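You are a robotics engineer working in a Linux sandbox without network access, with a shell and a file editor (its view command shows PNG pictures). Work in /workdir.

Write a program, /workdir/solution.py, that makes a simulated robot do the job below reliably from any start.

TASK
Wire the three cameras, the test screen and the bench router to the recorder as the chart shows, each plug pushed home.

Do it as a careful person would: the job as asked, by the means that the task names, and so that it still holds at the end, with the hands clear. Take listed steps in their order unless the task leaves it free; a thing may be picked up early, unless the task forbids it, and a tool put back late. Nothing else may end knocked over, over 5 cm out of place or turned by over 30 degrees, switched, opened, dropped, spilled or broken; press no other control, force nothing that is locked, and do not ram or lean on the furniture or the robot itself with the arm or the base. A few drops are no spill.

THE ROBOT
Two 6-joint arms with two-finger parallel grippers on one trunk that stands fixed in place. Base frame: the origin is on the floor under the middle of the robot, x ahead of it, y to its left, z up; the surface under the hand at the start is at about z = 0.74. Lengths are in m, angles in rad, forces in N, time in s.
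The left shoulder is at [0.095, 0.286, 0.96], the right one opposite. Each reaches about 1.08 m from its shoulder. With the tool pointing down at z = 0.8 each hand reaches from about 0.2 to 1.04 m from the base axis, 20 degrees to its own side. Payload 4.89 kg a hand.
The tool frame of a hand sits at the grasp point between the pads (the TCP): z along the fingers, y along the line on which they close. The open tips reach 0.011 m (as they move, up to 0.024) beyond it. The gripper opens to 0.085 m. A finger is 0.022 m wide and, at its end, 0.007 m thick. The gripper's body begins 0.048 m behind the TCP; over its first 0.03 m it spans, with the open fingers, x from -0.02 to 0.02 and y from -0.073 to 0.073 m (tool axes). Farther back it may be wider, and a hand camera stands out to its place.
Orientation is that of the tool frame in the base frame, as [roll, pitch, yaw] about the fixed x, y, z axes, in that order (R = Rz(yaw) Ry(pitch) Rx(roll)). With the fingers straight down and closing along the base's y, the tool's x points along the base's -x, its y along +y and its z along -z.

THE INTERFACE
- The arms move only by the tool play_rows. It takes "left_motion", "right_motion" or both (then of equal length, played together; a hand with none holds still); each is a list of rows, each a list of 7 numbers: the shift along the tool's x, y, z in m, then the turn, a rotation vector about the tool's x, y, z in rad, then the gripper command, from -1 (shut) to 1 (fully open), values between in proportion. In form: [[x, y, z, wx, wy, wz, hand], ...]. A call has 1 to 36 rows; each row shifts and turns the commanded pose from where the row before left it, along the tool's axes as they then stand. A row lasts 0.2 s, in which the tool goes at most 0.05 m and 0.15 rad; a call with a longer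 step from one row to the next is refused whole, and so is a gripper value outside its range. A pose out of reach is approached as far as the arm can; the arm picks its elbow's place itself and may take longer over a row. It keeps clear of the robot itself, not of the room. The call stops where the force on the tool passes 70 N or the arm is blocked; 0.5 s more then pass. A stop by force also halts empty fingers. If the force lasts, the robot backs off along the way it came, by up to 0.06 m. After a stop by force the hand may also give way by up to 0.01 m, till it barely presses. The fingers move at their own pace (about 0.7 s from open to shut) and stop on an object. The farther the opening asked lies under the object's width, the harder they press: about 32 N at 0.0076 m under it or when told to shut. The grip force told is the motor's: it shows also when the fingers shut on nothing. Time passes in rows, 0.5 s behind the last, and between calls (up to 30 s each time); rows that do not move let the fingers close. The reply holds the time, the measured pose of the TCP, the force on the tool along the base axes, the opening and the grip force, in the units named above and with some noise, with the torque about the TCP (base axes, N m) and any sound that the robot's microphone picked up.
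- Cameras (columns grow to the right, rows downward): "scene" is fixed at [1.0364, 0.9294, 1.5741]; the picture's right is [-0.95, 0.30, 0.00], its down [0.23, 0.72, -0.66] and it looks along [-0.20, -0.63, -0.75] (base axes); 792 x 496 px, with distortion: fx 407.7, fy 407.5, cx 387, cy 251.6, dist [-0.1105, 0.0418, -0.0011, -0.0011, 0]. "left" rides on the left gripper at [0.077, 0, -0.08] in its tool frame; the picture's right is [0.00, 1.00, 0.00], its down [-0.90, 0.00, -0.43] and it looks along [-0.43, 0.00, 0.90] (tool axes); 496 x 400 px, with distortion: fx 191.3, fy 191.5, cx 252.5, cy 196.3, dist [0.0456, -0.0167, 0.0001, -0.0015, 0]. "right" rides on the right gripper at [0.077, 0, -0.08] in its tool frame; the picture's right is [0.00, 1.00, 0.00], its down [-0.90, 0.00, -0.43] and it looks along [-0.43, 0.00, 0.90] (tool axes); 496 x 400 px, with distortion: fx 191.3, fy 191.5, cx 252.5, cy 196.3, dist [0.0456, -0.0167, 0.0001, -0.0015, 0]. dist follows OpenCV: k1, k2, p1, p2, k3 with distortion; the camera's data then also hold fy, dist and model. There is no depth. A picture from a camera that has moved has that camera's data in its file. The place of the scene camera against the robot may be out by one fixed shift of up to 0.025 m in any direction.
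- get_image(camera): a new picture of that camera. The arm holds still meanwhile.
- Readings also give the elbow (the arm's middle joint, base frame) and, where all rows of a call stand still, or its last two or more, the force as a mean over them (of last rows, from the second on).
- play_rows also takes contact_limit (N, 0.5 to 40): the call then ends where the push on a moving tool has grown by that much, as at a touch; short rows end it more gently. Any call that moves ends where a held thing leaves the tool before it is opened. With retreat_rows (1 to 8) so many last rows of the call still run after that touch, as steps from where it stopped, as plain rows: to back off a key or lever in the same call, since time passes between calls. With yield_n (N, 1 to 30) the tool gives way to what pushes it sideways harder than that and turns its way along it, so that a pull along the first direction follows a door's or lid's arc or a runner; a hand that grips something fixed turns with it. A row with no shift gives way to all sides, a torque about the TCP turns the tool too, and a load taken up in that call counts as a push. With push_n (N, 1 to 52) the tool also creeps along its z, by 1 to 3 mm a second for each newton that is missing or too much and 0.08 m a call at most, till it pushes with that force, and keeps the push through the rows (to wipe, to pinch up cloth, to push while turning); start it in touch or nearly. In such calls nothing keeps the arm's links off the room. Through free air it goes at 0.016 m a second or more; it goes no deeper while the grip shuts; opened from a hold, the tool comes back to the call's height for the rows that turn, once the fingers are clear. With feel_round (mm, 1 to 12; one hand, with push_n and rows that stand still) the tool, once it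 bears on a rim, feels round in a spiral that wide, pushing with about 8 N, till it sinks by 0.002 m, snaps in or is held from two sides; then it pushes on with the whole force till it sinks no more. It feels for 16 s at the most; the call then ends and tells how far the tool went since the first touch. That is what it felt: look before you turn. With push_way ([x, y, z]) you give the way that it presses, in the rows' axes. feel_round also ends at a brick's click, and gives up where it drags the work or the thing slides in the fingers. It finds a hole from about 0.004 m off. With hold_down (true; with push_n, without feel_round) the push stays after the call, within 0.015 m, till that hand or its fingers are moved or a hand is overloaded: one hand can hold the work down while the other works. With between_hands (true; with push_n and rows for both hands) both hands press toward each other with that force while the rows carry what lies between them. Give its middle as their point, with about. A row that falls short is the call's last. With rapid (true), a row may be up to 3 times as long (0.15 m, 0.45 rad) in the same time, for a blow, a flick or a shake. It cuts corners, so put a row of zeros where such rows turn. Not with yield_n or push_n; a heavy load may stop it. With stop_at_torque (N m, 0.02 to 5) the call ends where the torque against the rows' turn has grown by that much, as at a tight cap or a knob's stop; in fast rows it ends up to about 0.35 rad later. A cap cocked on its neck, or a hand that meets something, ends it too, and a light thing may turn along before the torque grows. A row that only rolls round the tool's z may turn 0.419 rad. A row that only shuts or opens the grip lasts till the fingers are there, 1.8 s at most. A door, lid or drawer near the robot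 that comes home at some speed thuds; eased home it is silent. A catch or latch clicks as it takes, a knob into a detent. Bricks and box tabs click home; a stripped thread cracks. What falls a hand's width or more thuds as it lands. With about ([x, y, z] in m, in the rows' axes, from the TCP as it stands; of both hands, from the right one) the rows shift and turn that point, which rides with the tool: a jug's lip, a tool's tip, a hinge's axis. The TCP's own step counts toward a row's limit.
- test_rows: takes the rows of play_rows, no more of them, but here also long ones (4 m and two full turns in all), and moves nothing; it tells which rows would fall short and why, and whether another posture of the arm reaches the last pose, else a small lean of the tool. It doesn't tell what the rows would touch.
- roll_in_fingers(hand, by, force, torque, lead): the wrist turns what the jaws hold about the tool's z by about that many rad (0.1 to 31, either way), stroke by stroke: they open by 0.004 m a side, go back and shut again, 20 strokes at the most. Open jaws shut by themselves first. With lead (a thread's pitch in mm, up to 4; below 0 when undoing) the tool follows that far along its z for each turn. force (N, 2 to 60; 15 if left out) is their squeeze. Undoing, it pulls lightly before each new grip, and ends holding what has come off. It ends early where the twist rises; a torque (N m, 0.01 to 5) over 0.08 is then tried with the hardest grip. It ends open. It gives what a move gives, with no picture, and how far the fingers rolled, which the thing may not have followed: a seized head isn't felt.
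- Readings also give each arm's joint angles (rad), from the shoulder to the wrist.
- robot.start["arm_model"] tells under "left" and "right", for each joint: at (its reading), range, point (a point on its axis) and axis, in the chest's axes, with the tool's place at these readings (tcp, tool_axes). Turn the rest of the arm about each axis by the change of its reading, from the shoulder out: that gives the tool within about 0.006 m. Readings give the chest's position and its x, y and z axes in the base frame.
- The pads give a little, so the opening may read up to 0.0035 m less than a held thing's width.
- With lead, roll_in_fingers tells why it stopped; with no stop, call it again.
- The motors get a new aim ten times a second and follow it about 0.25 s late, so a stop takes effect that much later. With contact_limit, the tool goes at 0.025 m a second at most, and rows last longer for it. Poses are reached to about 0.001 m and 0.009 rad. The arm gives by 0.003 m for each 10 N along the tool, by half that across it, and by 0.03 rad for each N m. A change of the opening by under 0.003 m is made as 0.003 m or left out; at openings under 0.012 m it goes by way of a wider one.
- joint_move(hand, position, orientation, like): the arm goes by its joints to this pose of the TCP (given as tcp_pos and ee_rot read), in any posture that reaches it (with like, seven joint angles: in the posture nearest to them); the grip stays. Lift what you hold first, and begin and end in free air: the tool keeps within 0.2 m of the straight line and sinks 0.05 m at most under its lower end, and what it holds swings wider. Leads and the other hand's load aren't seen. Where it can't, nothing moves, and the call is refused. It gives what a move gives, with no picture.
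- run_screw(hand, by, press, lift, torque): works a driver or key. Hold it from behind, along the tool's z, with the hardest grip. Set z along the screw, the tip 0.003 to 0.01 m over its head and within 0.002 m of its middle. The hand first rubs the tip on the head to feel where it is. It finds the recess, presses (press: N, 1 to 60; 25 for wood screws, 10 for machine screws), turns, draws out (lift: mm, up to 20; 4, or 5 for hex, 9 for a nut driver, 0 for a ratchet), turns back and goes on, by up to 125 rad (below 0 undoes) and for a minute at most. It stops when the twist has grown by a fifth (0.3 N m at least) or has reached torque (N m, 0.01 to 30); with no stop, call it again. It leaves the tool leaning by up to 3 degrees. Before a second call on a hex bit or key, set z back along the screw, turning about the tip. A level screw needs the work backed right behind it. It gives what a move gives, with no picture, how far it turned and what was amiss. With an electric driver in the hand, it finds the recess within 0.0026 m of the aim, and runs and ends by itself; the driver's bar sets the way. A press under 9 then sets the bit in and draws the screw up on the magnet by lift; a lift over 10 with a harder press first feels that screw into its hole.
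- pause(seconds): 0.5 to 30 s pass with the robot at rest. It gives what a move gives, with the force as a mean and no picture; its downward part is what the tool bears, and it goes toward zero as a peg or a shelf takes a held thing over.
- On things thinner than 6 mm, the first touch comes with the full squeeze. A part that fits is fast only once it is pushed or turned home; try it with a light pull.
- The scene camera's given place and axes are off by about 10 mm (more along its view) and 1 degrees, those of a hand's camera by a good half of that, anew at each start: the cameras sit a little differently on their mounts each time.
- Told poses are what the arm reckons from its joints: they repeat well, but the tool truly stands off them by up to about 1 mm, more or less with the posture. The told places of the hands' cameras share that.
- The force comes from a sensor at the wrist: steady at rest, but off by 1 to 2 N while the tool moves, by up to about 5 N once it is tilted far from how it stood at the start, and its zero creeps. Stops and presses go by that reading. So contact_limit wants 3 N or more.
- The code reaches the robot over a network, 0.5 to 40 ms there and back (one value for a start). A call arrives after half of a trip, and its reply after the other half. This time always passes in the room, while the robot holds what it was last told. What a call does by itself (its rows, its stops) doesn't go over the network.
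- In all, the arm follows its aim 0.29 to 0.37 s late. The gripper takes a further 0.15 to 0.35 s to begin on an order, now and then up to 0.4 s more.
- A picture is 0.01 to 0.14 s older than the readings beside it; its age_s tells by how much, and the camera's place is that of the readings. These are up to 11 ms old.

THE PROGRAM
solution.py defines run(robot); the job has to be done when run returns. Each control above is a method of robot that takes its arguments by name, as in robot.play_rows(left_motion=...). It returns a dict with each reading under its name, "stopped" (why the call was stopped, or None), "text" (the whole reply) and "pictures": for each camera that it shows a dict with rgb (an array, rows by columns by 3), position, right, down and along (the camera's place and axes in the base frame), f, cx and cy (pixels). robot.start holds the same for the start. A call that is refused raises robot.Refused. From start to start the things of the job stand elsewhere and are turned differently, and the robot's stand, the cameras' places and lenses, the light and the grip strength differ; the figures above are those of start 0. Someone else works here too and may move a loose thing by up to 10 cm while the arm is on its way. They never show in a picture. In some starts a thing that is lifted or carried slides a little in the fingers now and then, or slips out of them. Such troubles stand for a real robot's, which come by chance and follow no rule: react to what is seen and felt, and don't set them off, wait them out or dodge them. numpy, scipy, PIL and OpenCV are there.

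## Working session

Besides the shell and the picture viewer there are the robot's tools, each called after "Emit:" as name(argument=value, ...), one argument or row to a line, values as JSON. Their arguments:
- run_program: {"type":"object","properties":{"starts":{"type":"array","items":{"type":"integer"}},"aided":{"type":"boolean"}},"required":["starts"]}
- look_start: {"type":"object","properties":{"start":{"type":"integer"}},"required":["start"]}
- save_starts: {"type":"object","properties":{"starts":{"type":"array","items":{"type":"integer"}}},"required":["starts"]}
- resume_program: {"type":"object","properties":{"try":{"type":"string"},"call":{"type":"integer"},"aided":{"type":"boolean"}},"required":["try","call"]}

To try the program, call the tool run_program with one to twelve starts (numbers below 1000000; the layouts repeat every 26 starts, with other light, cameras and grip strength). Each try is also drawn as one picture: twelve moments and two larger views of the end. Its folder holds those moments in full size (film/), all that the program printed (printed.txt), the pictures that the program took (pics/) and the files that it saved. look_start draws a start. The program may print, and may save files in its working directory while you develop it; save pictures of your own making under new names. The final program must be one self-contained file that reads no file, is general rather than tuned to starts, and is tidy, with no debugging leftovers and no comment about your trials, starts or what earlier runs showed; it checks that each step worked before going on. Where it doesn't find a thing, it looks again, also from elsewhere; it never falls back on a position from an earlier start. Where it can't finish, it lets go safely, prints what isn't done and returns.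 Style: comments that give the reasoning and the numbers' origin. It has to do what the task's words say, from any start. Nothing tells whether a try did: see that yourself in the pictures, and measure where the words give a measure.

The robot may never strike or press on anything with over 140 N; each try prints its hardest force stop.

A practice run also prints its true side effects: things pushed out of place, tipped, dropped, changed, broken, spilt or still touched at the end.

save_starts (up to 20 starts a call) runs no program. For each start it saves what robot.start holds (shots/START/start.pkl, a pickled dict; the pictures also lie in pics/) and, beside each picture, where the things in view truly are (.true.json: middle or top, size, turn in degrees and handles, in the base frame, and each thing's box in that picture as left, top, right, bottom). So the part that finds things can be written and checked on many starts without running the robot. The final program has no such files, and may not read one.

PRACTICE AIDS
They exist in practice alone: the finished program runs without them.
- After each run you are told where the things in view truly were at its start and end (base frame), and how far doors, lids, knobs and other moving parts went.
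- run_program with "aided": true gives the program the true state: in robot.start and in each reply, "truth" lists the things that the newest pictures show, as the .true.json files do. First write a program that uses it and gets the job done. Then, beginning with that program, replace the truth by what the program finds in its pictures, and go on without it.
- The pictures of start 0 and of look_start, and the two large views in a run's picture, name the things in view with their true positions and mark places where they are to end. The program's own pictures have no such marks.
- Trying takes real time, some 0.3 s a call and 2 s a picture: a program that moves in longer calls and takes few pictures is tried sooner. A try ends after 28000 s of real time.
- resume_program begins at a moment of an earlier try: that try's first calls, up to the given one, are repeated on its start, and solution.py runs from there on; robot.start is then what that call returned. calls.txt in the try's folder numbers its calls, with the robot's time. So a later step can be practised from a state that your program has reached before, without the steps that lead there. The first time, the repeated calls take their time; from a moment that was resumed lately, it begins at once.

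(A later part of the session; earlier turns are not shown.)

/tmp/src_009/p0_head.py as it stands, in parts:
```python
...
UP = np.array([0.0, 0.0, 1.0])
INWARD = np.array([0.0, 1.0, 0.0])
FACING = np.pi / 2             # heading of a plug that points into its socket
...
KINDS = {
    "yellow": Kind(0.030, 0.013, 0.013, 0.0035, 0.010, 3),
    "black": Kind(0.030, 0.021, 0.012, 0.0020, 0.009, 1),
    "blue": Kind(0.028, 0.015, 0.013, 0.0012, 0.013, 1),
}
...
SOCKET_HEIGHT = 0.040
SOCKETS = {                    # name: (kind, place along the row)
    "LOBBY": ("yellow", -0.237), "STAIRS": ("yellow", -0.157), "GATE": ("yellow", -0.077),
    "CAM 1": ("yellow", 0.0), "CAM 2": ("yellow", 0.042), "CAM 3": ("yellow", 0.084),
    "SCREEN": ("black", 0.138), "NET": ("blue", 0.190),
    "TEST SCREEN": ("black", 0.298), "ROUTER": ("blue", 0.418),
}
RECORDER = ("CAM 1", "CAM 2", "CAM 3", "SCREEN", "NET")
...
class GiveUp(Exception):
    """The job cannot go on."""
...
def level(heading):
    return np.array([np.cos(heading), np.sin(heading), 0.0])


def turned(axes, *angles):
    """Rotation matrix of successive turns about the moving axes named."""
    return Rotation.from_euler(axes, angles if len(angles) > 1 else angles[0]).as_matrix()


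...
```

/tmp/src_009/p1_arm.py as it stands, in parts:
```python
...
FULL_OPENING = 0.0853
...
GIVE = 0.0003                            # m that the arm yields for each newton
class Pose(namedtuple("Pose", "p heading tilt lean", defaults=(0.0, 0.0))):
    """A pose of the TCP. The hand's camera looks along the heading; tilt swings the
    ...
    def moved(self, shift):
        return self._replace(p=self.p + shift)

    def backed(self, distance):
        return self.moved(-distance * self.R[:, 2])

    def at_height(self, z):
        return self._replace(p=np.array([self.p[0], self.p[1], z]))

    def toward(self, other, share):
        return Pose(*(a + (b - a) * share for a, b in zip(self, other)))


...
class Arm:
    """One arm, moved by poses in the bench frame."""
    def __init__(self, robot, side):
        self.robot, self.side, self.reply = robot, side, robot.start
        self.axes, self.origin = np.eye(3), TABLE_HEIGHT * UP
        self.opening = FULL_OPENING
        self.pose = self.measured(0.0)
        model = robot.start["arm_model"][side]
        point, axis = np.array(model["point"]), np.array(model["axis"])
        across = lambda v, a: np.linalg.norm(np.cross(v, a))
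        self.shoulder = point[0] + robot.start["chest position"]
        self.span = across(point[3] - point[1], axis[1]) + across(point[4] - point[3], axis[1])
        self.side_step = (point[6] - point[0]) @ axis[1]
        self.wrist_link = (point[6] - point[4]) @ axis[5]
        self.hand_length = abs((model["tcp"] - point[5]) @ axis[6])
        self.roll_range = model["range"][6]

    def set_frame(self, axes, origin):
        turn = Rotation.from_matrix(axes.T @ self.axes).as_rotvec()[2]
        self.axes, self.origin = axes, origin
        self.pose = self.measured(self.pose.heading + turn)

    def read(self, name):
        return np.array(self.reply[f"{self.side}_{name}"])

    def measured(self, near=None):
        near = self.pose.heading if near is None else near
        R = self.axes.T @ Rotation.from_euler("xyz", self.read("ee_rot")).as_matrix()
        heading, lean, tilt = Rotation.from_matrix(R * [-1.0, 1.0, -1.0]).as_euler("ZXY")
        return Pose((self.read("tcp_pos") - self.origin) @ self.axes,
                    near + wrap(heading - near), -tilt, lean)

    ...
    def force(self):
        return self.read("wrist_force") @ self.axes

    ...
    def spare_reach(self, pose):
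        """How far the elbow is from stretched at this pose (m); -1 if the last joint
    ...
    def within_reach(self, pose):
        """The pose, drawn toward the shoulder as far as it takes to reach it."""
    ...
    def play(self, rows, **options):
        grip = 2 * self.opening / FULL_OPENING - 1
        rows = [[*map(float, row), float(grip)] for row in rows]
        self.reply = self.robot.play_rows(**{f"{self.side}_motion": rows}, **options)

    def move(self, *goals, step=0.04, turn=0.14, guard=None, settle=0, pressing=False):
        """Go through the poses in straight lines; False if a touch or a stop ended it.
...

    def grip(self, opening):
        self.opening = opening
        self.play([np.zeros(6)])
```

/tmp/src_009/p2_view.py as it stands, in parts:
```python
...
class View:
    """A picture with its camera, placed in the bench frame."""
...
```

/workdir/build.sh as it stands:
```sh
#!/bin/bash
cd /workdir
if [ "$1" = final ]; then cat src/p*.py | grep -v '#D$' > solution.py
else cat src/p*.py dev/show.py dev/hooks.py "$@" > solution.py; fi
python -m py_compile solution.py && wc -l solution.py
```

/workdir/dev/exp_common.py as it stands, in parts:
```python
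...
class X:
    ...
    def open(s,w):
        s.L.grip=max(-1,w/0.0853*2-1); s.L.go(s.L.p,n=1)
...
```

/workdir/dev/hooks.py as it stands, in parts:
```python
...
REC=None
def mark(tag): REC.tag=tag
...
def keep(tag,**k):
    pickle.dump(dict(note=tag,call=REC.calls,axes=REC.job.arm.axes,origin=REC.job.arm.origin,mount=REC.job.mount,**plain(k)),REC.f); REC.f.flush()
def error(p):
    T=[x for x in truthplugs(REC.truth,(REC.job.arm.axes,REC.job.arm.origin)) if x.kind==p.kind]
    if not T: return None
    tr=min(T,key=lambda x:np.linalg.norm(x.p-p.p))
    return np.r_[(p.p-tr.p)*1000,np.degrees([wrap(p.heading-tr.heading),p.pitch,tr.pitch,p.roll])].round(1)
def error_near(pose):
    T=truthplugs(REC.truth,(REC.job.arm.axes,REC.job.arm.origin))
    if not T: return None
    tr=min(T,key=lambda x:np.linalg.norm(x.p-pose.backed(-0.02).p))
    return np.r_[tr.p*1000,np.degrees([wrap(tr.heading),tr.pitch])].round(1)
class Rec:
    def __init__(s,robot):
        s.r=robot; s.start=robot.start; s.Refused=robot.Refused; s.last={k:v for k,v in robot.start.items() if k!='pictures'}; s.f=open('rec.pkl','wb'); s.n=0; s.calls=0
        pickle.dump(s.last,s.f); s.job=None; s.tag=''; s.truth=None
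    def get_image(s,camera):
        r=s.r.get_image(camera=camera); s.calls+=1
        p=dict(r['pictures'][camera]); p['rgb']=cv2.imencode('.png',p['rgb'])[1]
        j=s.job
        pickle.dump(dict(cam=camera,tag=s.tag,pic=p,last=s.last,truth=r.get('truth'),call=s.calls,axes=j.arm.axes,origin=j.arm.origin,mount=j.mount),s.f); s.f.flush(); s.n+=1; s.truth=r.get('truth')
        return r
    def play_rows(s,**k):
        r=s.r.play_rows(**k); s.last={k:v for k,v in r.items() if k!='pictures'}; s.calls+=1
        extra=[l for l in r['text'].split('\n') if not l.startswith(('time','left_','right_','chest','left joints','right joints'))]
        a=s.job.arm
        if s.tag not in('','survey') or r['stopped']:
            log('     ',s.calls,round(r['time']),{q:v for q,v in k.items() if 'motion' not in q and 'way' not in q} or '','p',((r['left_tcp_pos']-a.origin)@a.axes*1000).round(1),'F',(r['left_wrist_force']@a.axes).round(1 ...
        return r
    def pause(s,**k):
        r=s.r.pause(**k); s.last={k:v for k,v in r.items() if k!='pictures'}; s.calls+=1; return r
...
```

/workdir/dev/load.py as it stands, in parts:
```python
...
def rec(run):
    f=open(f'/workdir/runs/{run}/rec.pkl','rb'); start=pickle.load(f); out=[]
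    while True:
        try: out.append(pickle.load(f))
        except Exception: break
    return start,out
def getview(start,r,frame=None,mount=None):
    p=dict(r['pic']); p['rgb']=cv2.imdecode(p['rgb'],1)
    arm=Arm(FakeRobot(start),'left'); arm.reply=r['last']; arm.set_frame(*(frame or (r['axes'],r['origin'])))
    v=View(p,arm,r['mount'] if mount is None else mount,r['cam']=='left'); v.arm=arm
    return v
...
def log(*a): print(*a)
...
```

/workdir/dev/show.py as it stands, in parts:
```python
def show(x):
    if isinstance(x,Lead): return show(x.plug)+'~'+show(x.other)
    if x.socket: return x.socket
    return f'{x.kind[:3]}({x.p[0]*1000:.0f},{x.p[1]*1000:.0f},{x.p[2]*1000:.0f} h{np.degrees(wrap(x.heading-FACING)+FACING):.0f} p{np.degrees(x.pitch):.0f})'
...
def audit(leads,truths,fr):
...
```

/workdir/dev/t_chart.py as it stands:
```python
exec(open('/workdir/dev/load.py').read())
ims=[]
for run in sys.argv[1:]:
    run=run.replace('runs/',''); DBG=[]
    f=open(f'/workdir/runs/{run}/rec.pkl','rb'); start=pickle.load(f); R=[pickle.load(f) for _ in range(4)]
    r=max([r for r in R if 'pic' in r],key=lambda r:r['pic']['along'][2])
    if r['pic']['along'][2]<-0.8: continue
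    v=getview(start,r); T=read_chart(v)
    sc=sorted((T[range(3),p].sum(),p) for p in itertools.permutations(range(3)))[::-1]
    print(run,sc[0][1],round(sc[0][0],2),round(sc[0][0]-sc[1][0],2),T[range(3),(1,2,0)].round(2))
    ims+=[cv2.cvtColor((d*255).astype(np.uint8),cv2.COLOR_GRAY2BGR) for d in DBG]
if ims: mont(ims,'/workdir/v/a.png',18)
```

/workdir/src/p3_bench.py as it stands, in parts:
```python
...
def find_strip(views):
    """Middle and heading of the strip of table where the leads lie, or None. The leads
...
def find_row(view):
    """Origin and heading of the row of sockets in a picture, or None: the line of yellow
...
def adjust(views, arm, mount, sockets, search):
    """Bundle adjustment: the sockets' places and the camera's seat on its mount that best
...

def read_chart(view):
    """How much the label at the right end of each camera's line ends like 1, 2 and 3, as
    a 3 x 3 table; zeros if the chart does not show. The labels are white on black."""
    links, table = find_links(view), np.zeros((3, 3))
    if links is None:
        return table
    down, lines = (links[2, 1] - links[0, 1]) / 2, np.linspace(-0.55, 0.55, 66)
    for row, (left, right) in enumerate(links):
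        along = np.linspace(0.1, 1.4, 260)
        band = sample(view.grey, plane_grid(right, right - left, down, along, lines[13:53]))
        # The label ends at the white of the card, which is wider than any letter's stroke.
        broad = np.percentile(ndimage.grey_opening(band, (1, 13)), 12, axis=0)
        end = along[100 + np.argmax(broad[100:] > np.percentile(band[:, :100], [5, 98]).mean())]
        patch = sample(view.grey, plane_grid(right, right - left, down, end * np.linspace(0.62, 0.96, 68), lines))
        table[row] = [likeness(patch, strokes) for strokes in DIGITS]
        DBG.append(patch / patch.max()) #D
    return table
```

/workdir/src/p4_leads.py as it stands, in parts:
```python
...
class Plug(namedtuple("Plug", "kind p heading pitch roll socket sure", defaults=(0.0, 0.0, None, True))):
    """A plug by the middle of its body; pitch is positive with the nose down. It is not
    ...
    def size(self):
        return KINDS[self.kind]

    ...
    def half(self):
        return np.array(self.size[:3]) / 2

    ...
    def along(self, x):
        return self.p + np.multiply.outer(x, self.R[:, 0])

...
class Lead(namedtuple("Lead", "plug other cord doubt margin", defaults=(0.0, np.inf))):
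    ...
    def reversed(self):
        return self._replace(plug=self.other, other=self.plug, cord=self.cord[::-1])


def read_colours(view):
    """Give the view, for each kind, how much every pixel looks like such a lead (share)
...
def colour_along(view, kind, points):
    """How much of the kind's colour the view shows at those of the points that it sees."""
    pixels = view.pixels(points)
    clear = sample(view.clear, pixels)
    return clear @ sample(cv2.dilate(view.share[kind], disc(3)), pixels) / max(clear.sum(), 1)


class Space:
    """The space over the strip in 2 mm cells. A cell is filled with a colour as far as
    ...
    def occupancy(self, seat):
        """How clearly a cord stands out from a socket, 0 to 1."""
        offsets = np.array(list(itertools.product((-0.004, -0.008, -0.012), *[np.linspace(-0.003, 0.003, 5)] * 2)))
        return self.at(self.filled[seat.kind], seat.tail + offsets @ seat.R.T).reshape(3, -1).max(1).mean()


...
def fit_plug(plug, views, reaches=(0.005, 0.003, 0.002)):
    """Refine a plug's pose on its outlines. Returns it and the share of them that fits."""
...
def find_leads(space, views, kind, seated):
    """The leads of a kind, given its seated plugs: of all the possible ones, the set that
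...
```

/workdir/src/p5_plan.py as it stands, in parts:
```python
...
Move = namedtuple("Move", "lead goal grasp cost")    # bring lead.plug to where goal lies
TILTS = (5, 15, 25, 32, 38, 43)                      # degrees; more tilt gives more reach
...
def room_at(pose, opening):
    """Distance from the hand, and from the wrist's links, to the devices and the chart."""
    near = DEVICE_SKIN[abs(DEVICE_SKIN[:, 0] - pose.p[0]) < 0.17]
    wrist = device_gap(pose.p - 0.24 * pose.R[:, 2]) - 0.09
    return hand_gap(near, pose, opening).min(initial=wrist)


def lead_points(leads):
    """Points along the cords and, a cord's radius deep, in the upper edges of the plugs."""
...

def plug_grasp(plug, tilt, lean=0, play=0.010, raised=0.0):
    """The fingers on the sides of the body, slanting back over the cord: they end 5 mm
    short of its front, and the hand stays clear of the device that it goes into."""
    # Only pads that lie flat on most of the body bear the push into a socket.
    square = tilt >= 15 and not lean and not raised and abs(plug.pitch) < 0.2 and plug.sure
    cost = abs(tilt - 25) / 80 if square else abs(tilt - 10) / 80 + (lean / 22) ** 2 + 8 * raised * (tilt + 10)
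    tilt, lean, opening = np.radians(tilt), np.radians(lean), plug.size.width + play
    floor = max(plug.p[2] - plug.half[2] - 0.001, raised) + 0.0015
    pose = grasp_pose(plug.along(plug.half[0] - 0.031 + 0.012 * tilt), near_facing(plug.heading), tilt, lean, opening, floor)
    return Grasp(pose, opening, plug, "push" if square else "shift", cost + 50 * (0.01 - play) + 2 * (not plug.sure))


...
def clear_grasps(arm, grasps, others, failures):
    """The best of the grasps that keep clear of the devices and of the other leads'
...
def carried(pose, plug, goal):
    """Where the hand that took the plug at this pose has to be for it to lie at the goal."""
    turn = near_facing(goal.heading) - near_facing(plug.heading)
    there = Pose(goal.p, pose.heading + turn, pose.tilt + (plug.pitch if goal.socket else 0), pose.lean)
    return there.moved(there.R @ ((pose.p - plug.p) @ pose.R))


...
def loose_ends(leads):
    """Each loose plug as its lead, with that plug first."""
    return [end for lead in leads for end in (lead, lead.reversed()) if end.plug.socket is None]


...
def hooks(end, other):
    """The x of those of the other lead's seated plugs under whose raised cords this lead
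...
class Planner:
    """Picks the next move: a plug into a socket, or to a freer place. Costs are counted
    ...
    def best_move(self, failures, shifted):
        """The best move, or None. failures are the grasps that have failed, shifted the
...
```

```bash
cd /workdir && cat > src/p7_job.py <<'E'
# ------------------------------------------------------------------------------ the job

CAMERA_ON_HAND = np.array([0.077, 0.0, -0.08])
CARRY_HEIGHT = 0.088           # of the TCP: what it holds then passes over seated plugs
CLEAR_HEIGHT = 0.155           # of the TCP: the fingertips then pass over any cord
SNAG = 7.0                     # N; the force reading wanders by up to 5 N as the hand turns
TOUCH = 4.0                    # N; on a short straight way it wanders by 2 N
HARDEST_PUSH = 33.0            # N; from 37 N on a plug slides in the fingers
EMPTY = 0.0008                 # a cord between the shut fingers reads 2.5 mm
MOST_MOVES = 45

# Places of the hand's camera: x, y, z, heading and tilt in degrees. The lookouts are in
# the base frame, over the table, for when the first pictures do not show the bench.
LOOKOUTS = [(0.65, 0.35, 0.50, 0, 25), (0.60, 0.0, 0.50, 0, 25), (0.60, 0.60, 0.50, 30, 25)]
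CHART_VIEWS = [(-0.08, -0.09, 0.24, 90, 68), (-0.05, -0.02, 0.33, 90, 62), (-0.14, -0.03, 0.32, 90, 62),
               (0.08, -0.06, 0.31, 105, 62)]
# The survey sees all of the strip from above and from the front, which gives heights.
SURVEY = [(-0.15, -0.10, 0.25, 170, 25), (-0.05, -0.13, 0.26, 90, 0), (0.21, -0.13, 0.26, 90, 0),
          (0.47, -0.13, 0.26, 90, 0), (0.50, -0.29, 0.20, 90, 22), (0.27, -0.29, 0.20, 90, 22),
          (0.03, -0.29, 0.20, 90, 22), (-0.22, -0.29, 0.20, 110, 25)]
# Straight down the devices' fronts, even a black plug at a black front shows on the table.
OVERHEAD = [(-0.25, -0.02, 0.24, 170, 0), (-0.07, -0.02, 0.24, 170, 0), (0.10, -0.02, 0.24, 170, 0),
            (0.32, -0.02, 0.24, 10, 0), (0.48, -0.02, 0.24, 10, 0)]
# Close views with the hand turned many ways tell the camera's seat from the sockets' places.
CALIBRATION = [(-0.12, -0.17, 0.11, 90, 42), (-0.05, -0.17, 0.12, 50, 35), (0.12, -0.15, 0.12, 90, 30),
               (0.10, -0.12, 0.19, 15, 10), (0.35, -0.17, 0.11, 90, 40), (0.33, -0.12, 0.19, 165, 10),
               (0.10, -0.17, 0.12, 135, 35)]


class Job:
    """The left arm does the work: it alone reaches all of the sockets."""

    def __init__(self, robot):
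        self.robot = robot
        self.arm = Arm(robot, "left")
        self.mount = np.zeros(6)
        self.seats, self.chart = {}, {}          # by socket: a plug at home; the other end's socket
        self.seated, self.proud = set(), set()   # sockets with a plug; those where it is not home

    # Looking

    def snap(self, camera="left"):
        picture = self.robot.get_image(camera=camera)["pictures"][camera]
        return View(picture, self.arm, self.mount, camera == "left")

    def look_from(self, x, y, z, heading, tilt):
        """A picture from this place of the camera, or from as near to it as the arm gets."""
        pose = Pose(np.array([x, y, z]), np.radians(heading), np.radians(tilt))
        self.arm.move(self.arm.within_reach(pose.moved(-pose.R @ CAMERA_ON_HAND)), settle=2)
        return self.snap()

    def find_bench(self):
        """Place the bench frame to a few millimetres: by the leads, then by the sockets."""
        arm = self.arm
        base = arm.axes, arm.origin
        views = [View(picture, arm, on_hand=False) for picture in self.robot.start["pictures"].values()]
        for lookout in [None] + LOOKOUTS:
            if lookout:
                arm.set_frame(*base)
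                views = [self.look_from(*lookout), self.snap("scene")]
            strip = find_strip(views)
            if not strip:
                continue
            middle, heading = strip
            heading += np.pi * (np.cross(level(heading), arm.shoulder - middle)[2] > 0)
            arm.set_frame(turned("Z", heading), arm.origin + middle)
            for x in (-0.08, 0.05, -0.2):
                row = find_row(self.look_from(x, -0.10, 0.30, 90, 25))
                if row:
                    arm.set_frame(arm.axes @ turned("Z", row[1]), arm.origin + arm.axes @ row[0])
                    return
        raise GiveUp("the row of sockets was not found")

    def read_chart(self):
        """The chart lists the cameras as they stand, from the left. Its screen and network
        lines need no reading: each of those plugs fits just one socket of the recorder."""
        table = np.zeros((3, 3))
        for place in CHART_VIEWS:
            seen = chart_digits(self.look_from(*place))
            table += seen * (seen.max(1, keepdims=True) > 0.6)
            (second, _), (first, order) = sorted((table[range(3), order].sum(), order)
                                                 for order in itertools.permutations(range(3)))[-2:]
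            log('chart', order, first - second, seen.max(1)) #D
            if first - second > 0.45:
                break
        if first - second < 0.15:
            raise GiveUp("the chart could not be read")
        pairs = [(camera, RECORDER[k]) for camera, k in zip(("LOBBY", "STAIRS", "GATE"), order)]
        pairs += [("TEST SCREEN", "SCREEN"), ("ROUTER", "NET")]
        self.chart = dict(pairs + [pair[::-1] for pair in pairs])

    def measure_sockets(self):
        """Find every socket to a millimetre, and set the bench frame by them."""
        arm = self.arm
        views = [self.look_from(*place) for place in SURVEY + CALIBRATION]
        places = np.array([x for _, x in SOCKETS.values()])
        sockets = np.outer(places, level(0)) + SOCKET_HEIGHT * UP
        self.mount, sockets, counts = adjust(views, arm, self.mount, sockets, 0.016)
        views += [self.look_from(x + 0.02, -0.17, 0.12, 90, 35) for x in places[counts < 2]]
        self.mount, sockets, counts = adjust(views, arm, self.mount, sockets, 0.004)
        if (counts >= 2).sum() < 7:
            raise GiveUp("the sockets could not be made out")
        slope = np.polyfit(places, sockets, 1)[0]
        turn = turned("Z", np.arctan2(slope[1], slope[0]))
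        origin = sockets.mean(0) - turn @ [places.mean(), 0, SOCKET_HEIGHT]
        arm.set_frame(arm.axes @ turn, arm.origin + arm.axes @ origin)
        for (name, (kind, _)), mouth in zip(SOCKETS.items(), (sockets - origin) @ turn):
            self.seats[name] = Plug(kind, mouth - KINDS[kind].length / 2 * INWARD, FACING, socket=name)
        log('mount', self.mount, 'origin', arm.origin, 'counts', counts) #D
        arm.opening = 0.02
        arm.move(arm.pose.at_height(CLEAR_HEIGHT))

    def survey(self):
        """The leads as they lie now. While a loose one is missing or unclear, it looks
        from overhead as well, and then all over again from a little aside."""
        mark('survey') #D
        views, aside = [], np.array([0.04, -0.02, 0.01, 0, 0])
        for places, fresh in ((SURVEY, True), (OVERHEAD, False), (SURVEY + aside, True)):
            views = ([] if fresh else views) + [read_colours(self.look_from(*place)) for place in places]
            space = Space(views)
            # Black shows less clearly than the other colours in the devices' shadow.
            self.seated = {name for name in self.seated
                           if space.occupancy(self.seats[name]) > (0.42 if SOCKETS[name][0] == "black" else 0.65)}
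            self.proud &= self.seated
            leads = [lead for kind in KINDS for lead in find_leads(
                space, views, kind, [self.seats[name] for name in sorted(self.seated) if SOCKETS[name][0] == kind])]
            log('  seen', ' '.join(f'{l.doubt:.0f}' + (f'+{l.margin:.0f}' if l.margin < 30 else '') for l in leads), checked(leads, len(views))) #D
            if len(leads) == len(SOCKETS) // 2 and all(end.doubt < (35 if fresh else 60) for end in loose_ends(leads)):
                break
        log('  leads', [show(l) for l in leads]); keep('survey', leads=leads, seated=set(self.seated), seats=self.seats) #D
        return leads

    def inspect(self):
        """Note the seated plugs that stand out farther than a plug at home does."""
        mark('inspect') #D
        views = [read_colours(self.look_from(*place)) for place in OVERHEAD + SURVEY[3::-1]]
        for name in self.seated:
            plug, quality = fit_plug(self.seats[name], views)
            log('  inspect', name, round(quality, 2), ((plug.p - self.seats[name].p) * 1000).round(1)) #D

    # Handling

    def take(self, move):
        """Look closely and take hold. Returns the grasp as it came out, or None."""
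        arm, grasp, lead = self.arm, move.grasp, move.lead
        mark('close') #D
        x, y, _ = grasp.pose.backed(-0.02).p
        views = [read_colours(self.look_from(x, min(y - 0.07, -0.15), 0.175, 90, 10))]
        hover = grasp.pose.backed(0.06)
        arm.opening = grasp.opening
        arm.move(arm.pose.at_height(CLEAR_HEIGHT), arm.within_reach(hover.at_height(CLEAR_HEIGHT)))
        arm.move(hover, guard=SNAG, settle=2)
        views.append(read_colours(self.snap()))
        # Someone may have moved the lead since the survey.
        line = np.vstack([lead.plug.along(np.linspace(-0.01, 0.01, 5)), lead.cord])
        line = line[np.linalg.norm(line - grasp.pose.p, axis=1) < 0.05]
        log('  there', [round(float(colour_along(view, lead.plug.kind, line)), 2) for view in views]) #D
        if colour_along(views[-1], lead.plug.kind, line) < 0.5:
            return None
        if grasp.use != "cord" and not lead.plug.socket:
            plug, quality = fit_plug(grasp.plug, views)
            log('  close', round(quality, 2), show(plug), 'error', error(plug)) #D
            if quality < 0.3 or np.linalg.norm((plug.p - grasp.plug.p)[:2]) > 0.006:
                return None
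            grasp = grasp._replace(pose=carried(grasp.pose, grasp.plug, plug).at_height(
                grasp.pose.p[2] + lift_of(plug) - lift_of(grasp.plug)), plug=plug)
        arm.move(grasp.pose.backed(0.02), guard=TOUCH, settle=1)
        arm.move(grasp.pose, guard=TOUCH, settle=1)
        if np.linalg.norm(arm.measured().p - grasp.pose.p) > (0.003 if grasp.use == "cord" else 0.005):
            return None
        arm.grip(0.0)
        pose, plug = arm.measured(), grasp.plug
        if grasp.use == "cord":
            return grasp._replace(pose=pose) if EMPTY < arm.width < 0.008 else None
        if abs(arm.width - plug.size.width) > (0.0012 if move.goal.socket else 0.0035):
            return None
        # The fingers have centred the plug between them and turned it their way.
        across = pose.R[:, 1]
        plug = plug._replace(p=plug.p - ((plug.p - pose.p) @ across) * across, heading=pose.heading)
        return grasp._replace(pose=pose, plug=plug)

    def let_go(self):
        """Open a little, so as not to brush the neighbours, and draw the hand away."""
        arm = self.arm
        if not arm.opening:
            arm.grip(max(arm.width + 0.008, 0.013))
        arm.move(arm.measured().backed(0.05), guard=SNAG)
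        arm.move(arm.within_reach(arm.pose.at_height(CLEAR_HEIGHT)), guard=SNAG)

    def carry(self, pose, turned_by=1.0):
        """Take what the hand holds to over this pose, having turned it by that share of
        the way; False if it snagged or fell."""
        arm = self.arm
        start = arm.measured().backed(0.025)
        lifted, over = start.at_height(CARRY_HEIGHT), pose.at_height(CARRY_HEIGHT)
        lifted = lifted.moved(np.clip(over.p - lifted.p, -0.02, 0.02))
        lifted.p[1] = min(lifted.p[1], -0.06)
        midway = over._replace(p=lifted.toward(over, turned_by).p)
        path = [start, arm.within_reach(lifted), arm.within_reach(midway), over]
        return arm.move(*path, guard=SNAG) and arm.width > EMPTY

    def press(self, home, free):
        """Push the held plug in by 2 mm steps, giving way to the socket's sides, till it
        bears after its click or is stuck. home is the hand's pose with the plug at home,
        free the force reading in free air. Returns how far short of home it is."""
        arm = self.arm
        for _ in range(22):
            clicked = "snap" in arm.heard
            aside = np.clip((arm.force - free) * [1, 0, 1], -4, 4) * GIVE / 2
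            arm.move(arm.pose.moved(0.002 * INWARD + aside), pressing=True)
            short = home.p[1] - arm.measured().p[1]
            limit = 15 if clicked else 17 if short > 0.0065 else HARDEST_PUSH
            if free[1] - arm.force[1] > limit or short < -0.006 or arm.width < EMPTY:
                break
        arm.move(arm.measured(), pressing=True)
        return short

    def insert(self, home, seat):
        """Push the held plug home; True once it has clicked."""
        arm = self.arm
        # The push tips a plug's nose down, which jams it, so it starts 2 degrees up.
        home = home.tilted(np.radians(2), seat.tip)
        front = home.moved(-0.019 * INWARD)
        if not arm.move(front.moved(-0.01 * INWARD), front, guard=SNAG, settle=1):
            return False
        arm.move(front, settle=2)
        mark('front'); self.snap(); log('  front', error_near(front)) #D
        free, arm.heard = arm.force, ""
        short = self.press(home, free)
        if "snap" not in arm.heard and short > 0.0065 and arm.width > EMPTY:     # on the rim
            arm.feel(INWARD)
            short = self.press(home.moved(-0.002 * INWARD), free) + 0.002
        if "snap" not in arm.heard and abs(short) < 0.0085 and arm.width > EMPTY:    # jammed
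            arm.move(arm.pose.tilted(np.radians(6), seat.along(seat.half[0])), turn=0.04)
            self.press(home.moved(-0.002 * INWARD), free)
        return "snap" in arm.heard

    def draw_back(self):
        """Draw the held plug straight out of, or away from, its socket."""
        self.arm.move(self.arm.measured().moved(-0.03 * INWARD), step=0.002)

    def lay_down(self, pose):
        if self.arm.width > EMPTY:
            self.arm.move(self.arm.pose.at_height(pose.p[2] + 0.001), guard=TOUCH)

    def deliver(self, move, grasp):
        """Bring the held plug to its goal, or else back to where it lay."""
        arm, plug, goal = self.arm, move.lead.plug, move.goal
        there = carried(grasp.pose, grasp.plug, goal)
        if plug.socket and goal.socket:
            self.press(there, arm.force)
            self.proud.discard(goal.socket)
            return True
        if plug.socket:
            self.draw_back()
            self.proud.add(plug.socket)          # till the next survey shows that it is out
        if not goal.socket:
            done = self.carry(there)
            if not done and not plug.socket and arm.width > EMPTY:
                self.carry(grasp.pose)
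            self.lay_down(there)
            return done
        # Turning early lets the slack of a closing loop bulge away from the devices.
        if self.carry(there.moved(-0.04 * INWARD), 0.4 if move.lead.other.socket else 1.0):
            self.seated.add(goal.socket)
            if self.insert(there, goal):
                return True
            self.proud.add(goal.socket)
            self.draw_back()
        if arm.width > EMPTY:
            self.carry(grasp.pose)
        self.lay_down(grasp.pose)
        return False

    def mend(self, leads, failures):
        """A move that pushes a proud plug home or takes one out of a wrong socket, or None."""
        for lead in leads:
            for end in (lead, lead.reversed()):
                plug = end.plug
                wrong = (plug.socket and plug.socket not in RECORDER and end.other.socket in RECORDER
                         and self.chart[plug.socket] != end.other.socket and end.margin > 16 and end.doubt < 30)
                if wrong or plug.socket in self.proud:
                    grasps = [plug_grasp(plug, tilt, 0, play) for tilt in TILTS[1:] for play in (0.010, 0.006)]
                    points = lead_points([other for other in leads if other is not lead])
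                    aside = Plug(plug.kind, np.array([plug.p[0] - 0.03, -0.11, plug.half[2]]), 0.8 * np.pi)
                    for grasp in clear_grasps(self.arm, grasps, points, failures)[:1]:
                        if grasp.cost < 10:      # else it has failed three times
                            return Move(end, aside if wrong else plug, grasp, 0.0)
        return None

    def wire(self):
        """Survey, make the best move, and survey again, till all is seen to be in."""
        failures, shifted, idle = [], [], 0
        for count in range(MOST_MOVES):
            leads = self.survey()
            move = self.mend(leads, failures)
            if not move and len(self.seated) == len(SOCKETS):
                self.inspect()
                return
            move = move or Planner(self.arm, leads, self.seats, self.chart).best_move(failures, shifted)
            idle = 0 if move else idle + 1
            if idle > 2:
                raise GiveUp("no way was found to get hold of what is left")
            if move:
                log('MOVE', count, show(move.lead.plug), '->', show(move.goal), round(move.cost, 2), move.grasp.use, np.degrees(move.grasp.pose[1:]).round(), round(move.grasp.cost, 2)); keep('move', move=move) #D
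                grasp = self.take(move)
                if not (grasp and self.deliver(move, grasp)):
                    log('  FAILED') #D
                    failures.append(move.grasp)
                else:
                    shifted = [] if move.goal.socket else shifted + [move.goal]
                self.let_go()
        raise GiveUp("too many moves were needed")


def run(robot):
    job = Job(robot)
    robot.job = job #D
    try:
        Arm(robot, "right").move(Pose(np.array([0.33, -0.50, 0.38]), 0.0))     # out of the way
        job.find_bench()
        job.read_chart()
        job.measure_sockets()
        job.wire()
    except (GiveUp, robot.Refused) as reason:
        print(f"Stopped: {reason}.")
        job.let_go()
    missing = [name for name in SOCKETS if name not in job.seated - job.proud]
    print(f"Not done: no plug is home in {', '.join(missing)}." if missing else "All ten plugs are home.")

E
python - <<'E'
s=open('src/p1_arm.py').read()
s=s.replace('''    def toward(self, other, share):''','''    def tilted(self, angle, about):
        pose = self._replace(tilt=self.tilt + angle)
        return pose._replace(p=about + pose.R @ ((self.p - about) @ self.R))

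    def toward(self, other, share):''')
s=s.replace('''        self.opening = FULL_OPENING
''','''        self.opening, self.heard = FULL_OPENING, ""
''')
s=s.replace('''rows}, **options)
''','''rows}, **options)
        self.heard += "".join(line for line in self.reply["text"].splitlines() if line.startswith("heard"))
''')
s=s.replace('''    def grip(self, opening):''','''    def feel(self, way):
        """Feel round for the hole whose rim the held thing bears on, pressing this way."""
        self.play([np.zeros(6)] * 5, push_n=14, feel_round=4, push_way=[*map(float, way @ self.pose.R)])
        self.pose = self.measured()

    def grip(self, opening):''')
open('src/p1_arm.py','w').write(s)
s=open('src/p3_bench.py').read()
s=s.replace('def read_chart(','def chart_digits(').replace('        DBG.append(patch / patch.max()) #D\n','')
open('src/p3_bench.py','w').write(s)
s=open('src/p5_plan.py').read()
s=s.replace('''def plug_grasp(''','''def lift_of(plug):
    """How high the plug's underside is over the table, beyond a millimetre of error."""
    return max(plug.p[2] - plug.half[2] - 0.001, 0.0)


def plug_grasp(''').replace("floor = max(plug.p[2] - plug.half[2] - 0.001, raised) + 0.0015","floor = max(lift_of(plug), raised) + 0.0015")
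open('src/p5_plan.py','w').write(s)
s=open('dev/hooks.py').read()
s=s.replace("s.truth=r.get('truth')\n","s.truth=r.get('truth'); TR.append(s.truth)\n").replace("class Rec:","TR=[]\ndef checked(leads,n): return audit(leads,TR[-n:],(REC.job.arm.axes,REC.job.arm.origin))\nclass Rec:")
s=s.replace("if s.tag not in('','survey') or r['stopped']:","if s.tag not in('','survey','inspect') or r['stopped'] or 'heard' in r['text']:")
open('dev/hooks.py','w').write(s)
E
sed -i 's/read_chart(v)/chart_digits(v)/' dev/t_chart.py
cat > lg.sh <<'E'
#!/bin/bash
# compact log: moves, failures, doubtful surveys, stops and noises
python3 - "$@" <<'P'
import sys,re
for run in sys.argv[1:]:
    run=run.replace('runs/',''); out=[]
    for l in open(f'/workdir/runs/{run}/log.txt'):
        l=l.rstrip(); w=l.split()
        if l.startswith('MOVE'):
            m=re.match(r'MOVE (\d+) (.*) -> (.*) (\S+) (push|shift|cord) ',l); f=lambda t:re.sub(r',-?\d+ h.*','',t).replace('yel(','y').replace('bla(','k').replace('blu(','b')
            out.append(f'| {m[1]} {f(m[2])}>{f(m[3])}'+('' if m[5]=='push' else ' '+m[5][0])+(f' c{m[4]}' if float(m[4])>3 else ''))
        elif w[0]=='FAILED': out.append('FAIL')
        elif w[0]=='seen':
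            n=[t for t in w[1:6] if t[0].isdigit()]
            if len(n)<5 or any(int(t.split('+')[0])>=35 or ('+' in t and int(t.split('+')[1])<16 and k<3) for k,t in enumerate(n)) or 'MISPAIR' in l: out.append('{'+' '.join(n)+(' MISPAIR' if 'MISPAIR' in l else '')+'}')
        elif l.startswith('      '):
            if 'feel_round' in l: out.append('feel')
            elif 'stopped' in l: out.append('lost' if 'left the tool' in l else f'touch@{w[0]}' if "4.0}" in l else f'STOP@{w[0]}')
            h=re.search(r"heard: ([^']*)",l)
            if h and h[1]!='snap': out.append(f'{h[1]}@{w[0]}')
        elif w[0] not in('there','close','leads','front','inspect','mount','chart'): out.append('\n'+l[:200])
    print(run,' '.join(out))
P
E
./build.sh; cat > /tmp/t.py <<'E'
exec(open('/workdir/dev/load.py').read())
for run in ('007_start0','009_start1'):
    start,R=rec(run); arm=getview(start,[r for r in R if r.get('tag')=='survey'][0]).arm
    for pl in OVERHEAD+CHART_VIEWS+list(SURVEY+np.array([0.04,-0.02,0.01,0,0])):
        p=Pose(np.array(pl[:3]),*np.radians(pl[3:])); p=p.moved(-p.R@CAMERA_ON_HAND); q=arm.within_reach(p)
        print(round(arm.spare_reach(p),3),round(room_at(q,0.085 if pl[4]>50 else 0.03),3),end=' | ')
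    print()
E
python /tmp/t.py
```

```text
1589 solution.py
-0.164 0.108 | -0.034 0.029 | 0.071 0.067 | 0.207 0.025 | 0.212 0.087 | 0.133 0.133 | 0.084 0.184 | 0.031 0.177 | 0.205 0.196 | 0.059 0.112 | 0.093 0.088 | 0.221 0.102 | 0.266 0.116 | 0.493 0.211 | 0.455 0.206 | 0.317 0.206 | 0.124 0.203 | 
-0.107 0.063 | 0.031 0.007 | 0.145 0.067 | 0.298 0.025 | 0.305 0.087 | 0.197 0.133 | 0.151 0.184 | 0.093 0.177 | 0.279 0.196 | 0.119 0.112 | 0.161 0.088 | 0.303 0.102 | 0.354 0.116 | 0.572 0.211 | 0.525 0.206 | 0.37 0.206 | 0.163 0.203 | 
```

```bash
cd /workdir && python - <<'E'
s=open('src/p7_job.py').read()
a=s.index('OVERHEAD = '); b=s.index('# Close views')
s=s[:a]+'''OVERHEAD = [(-0.08, -0.03, 0.25, 170, 20), (0.07, -0.025, 0.24, 175, 5), (0.22, -0.025, 0.24, 175, 5),
            (0.24, -0.025, 0.25, 5, 5), (0.39, -0.025, 0.25, 5, 5)]
'''+s[b:]
open('src/p7_job.py','w').write(s)
E
python /tmp/t.py | cut -c1-140; ./build.sh
```

```text
0.009 0.046 | 0.072 0.031 | 0.148 0.076 | 0.194 0.028 | 0.22 0.041 | 0.133 0.133 | 0.084 0.184 | 0.031 0.177 | 0.205 0.196 | 0.059 0.112 | 0
0.076 0.046 | 0.144 0.031 | 0.229 0.076 | 0.28 0.028 | 0.31 0.041 | 0.197 0.133 | 0.151 0.184 | 0.093 0.177 | 0.279 0.196 | 0.119 0.112 | 0.
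1589 solution.py
```

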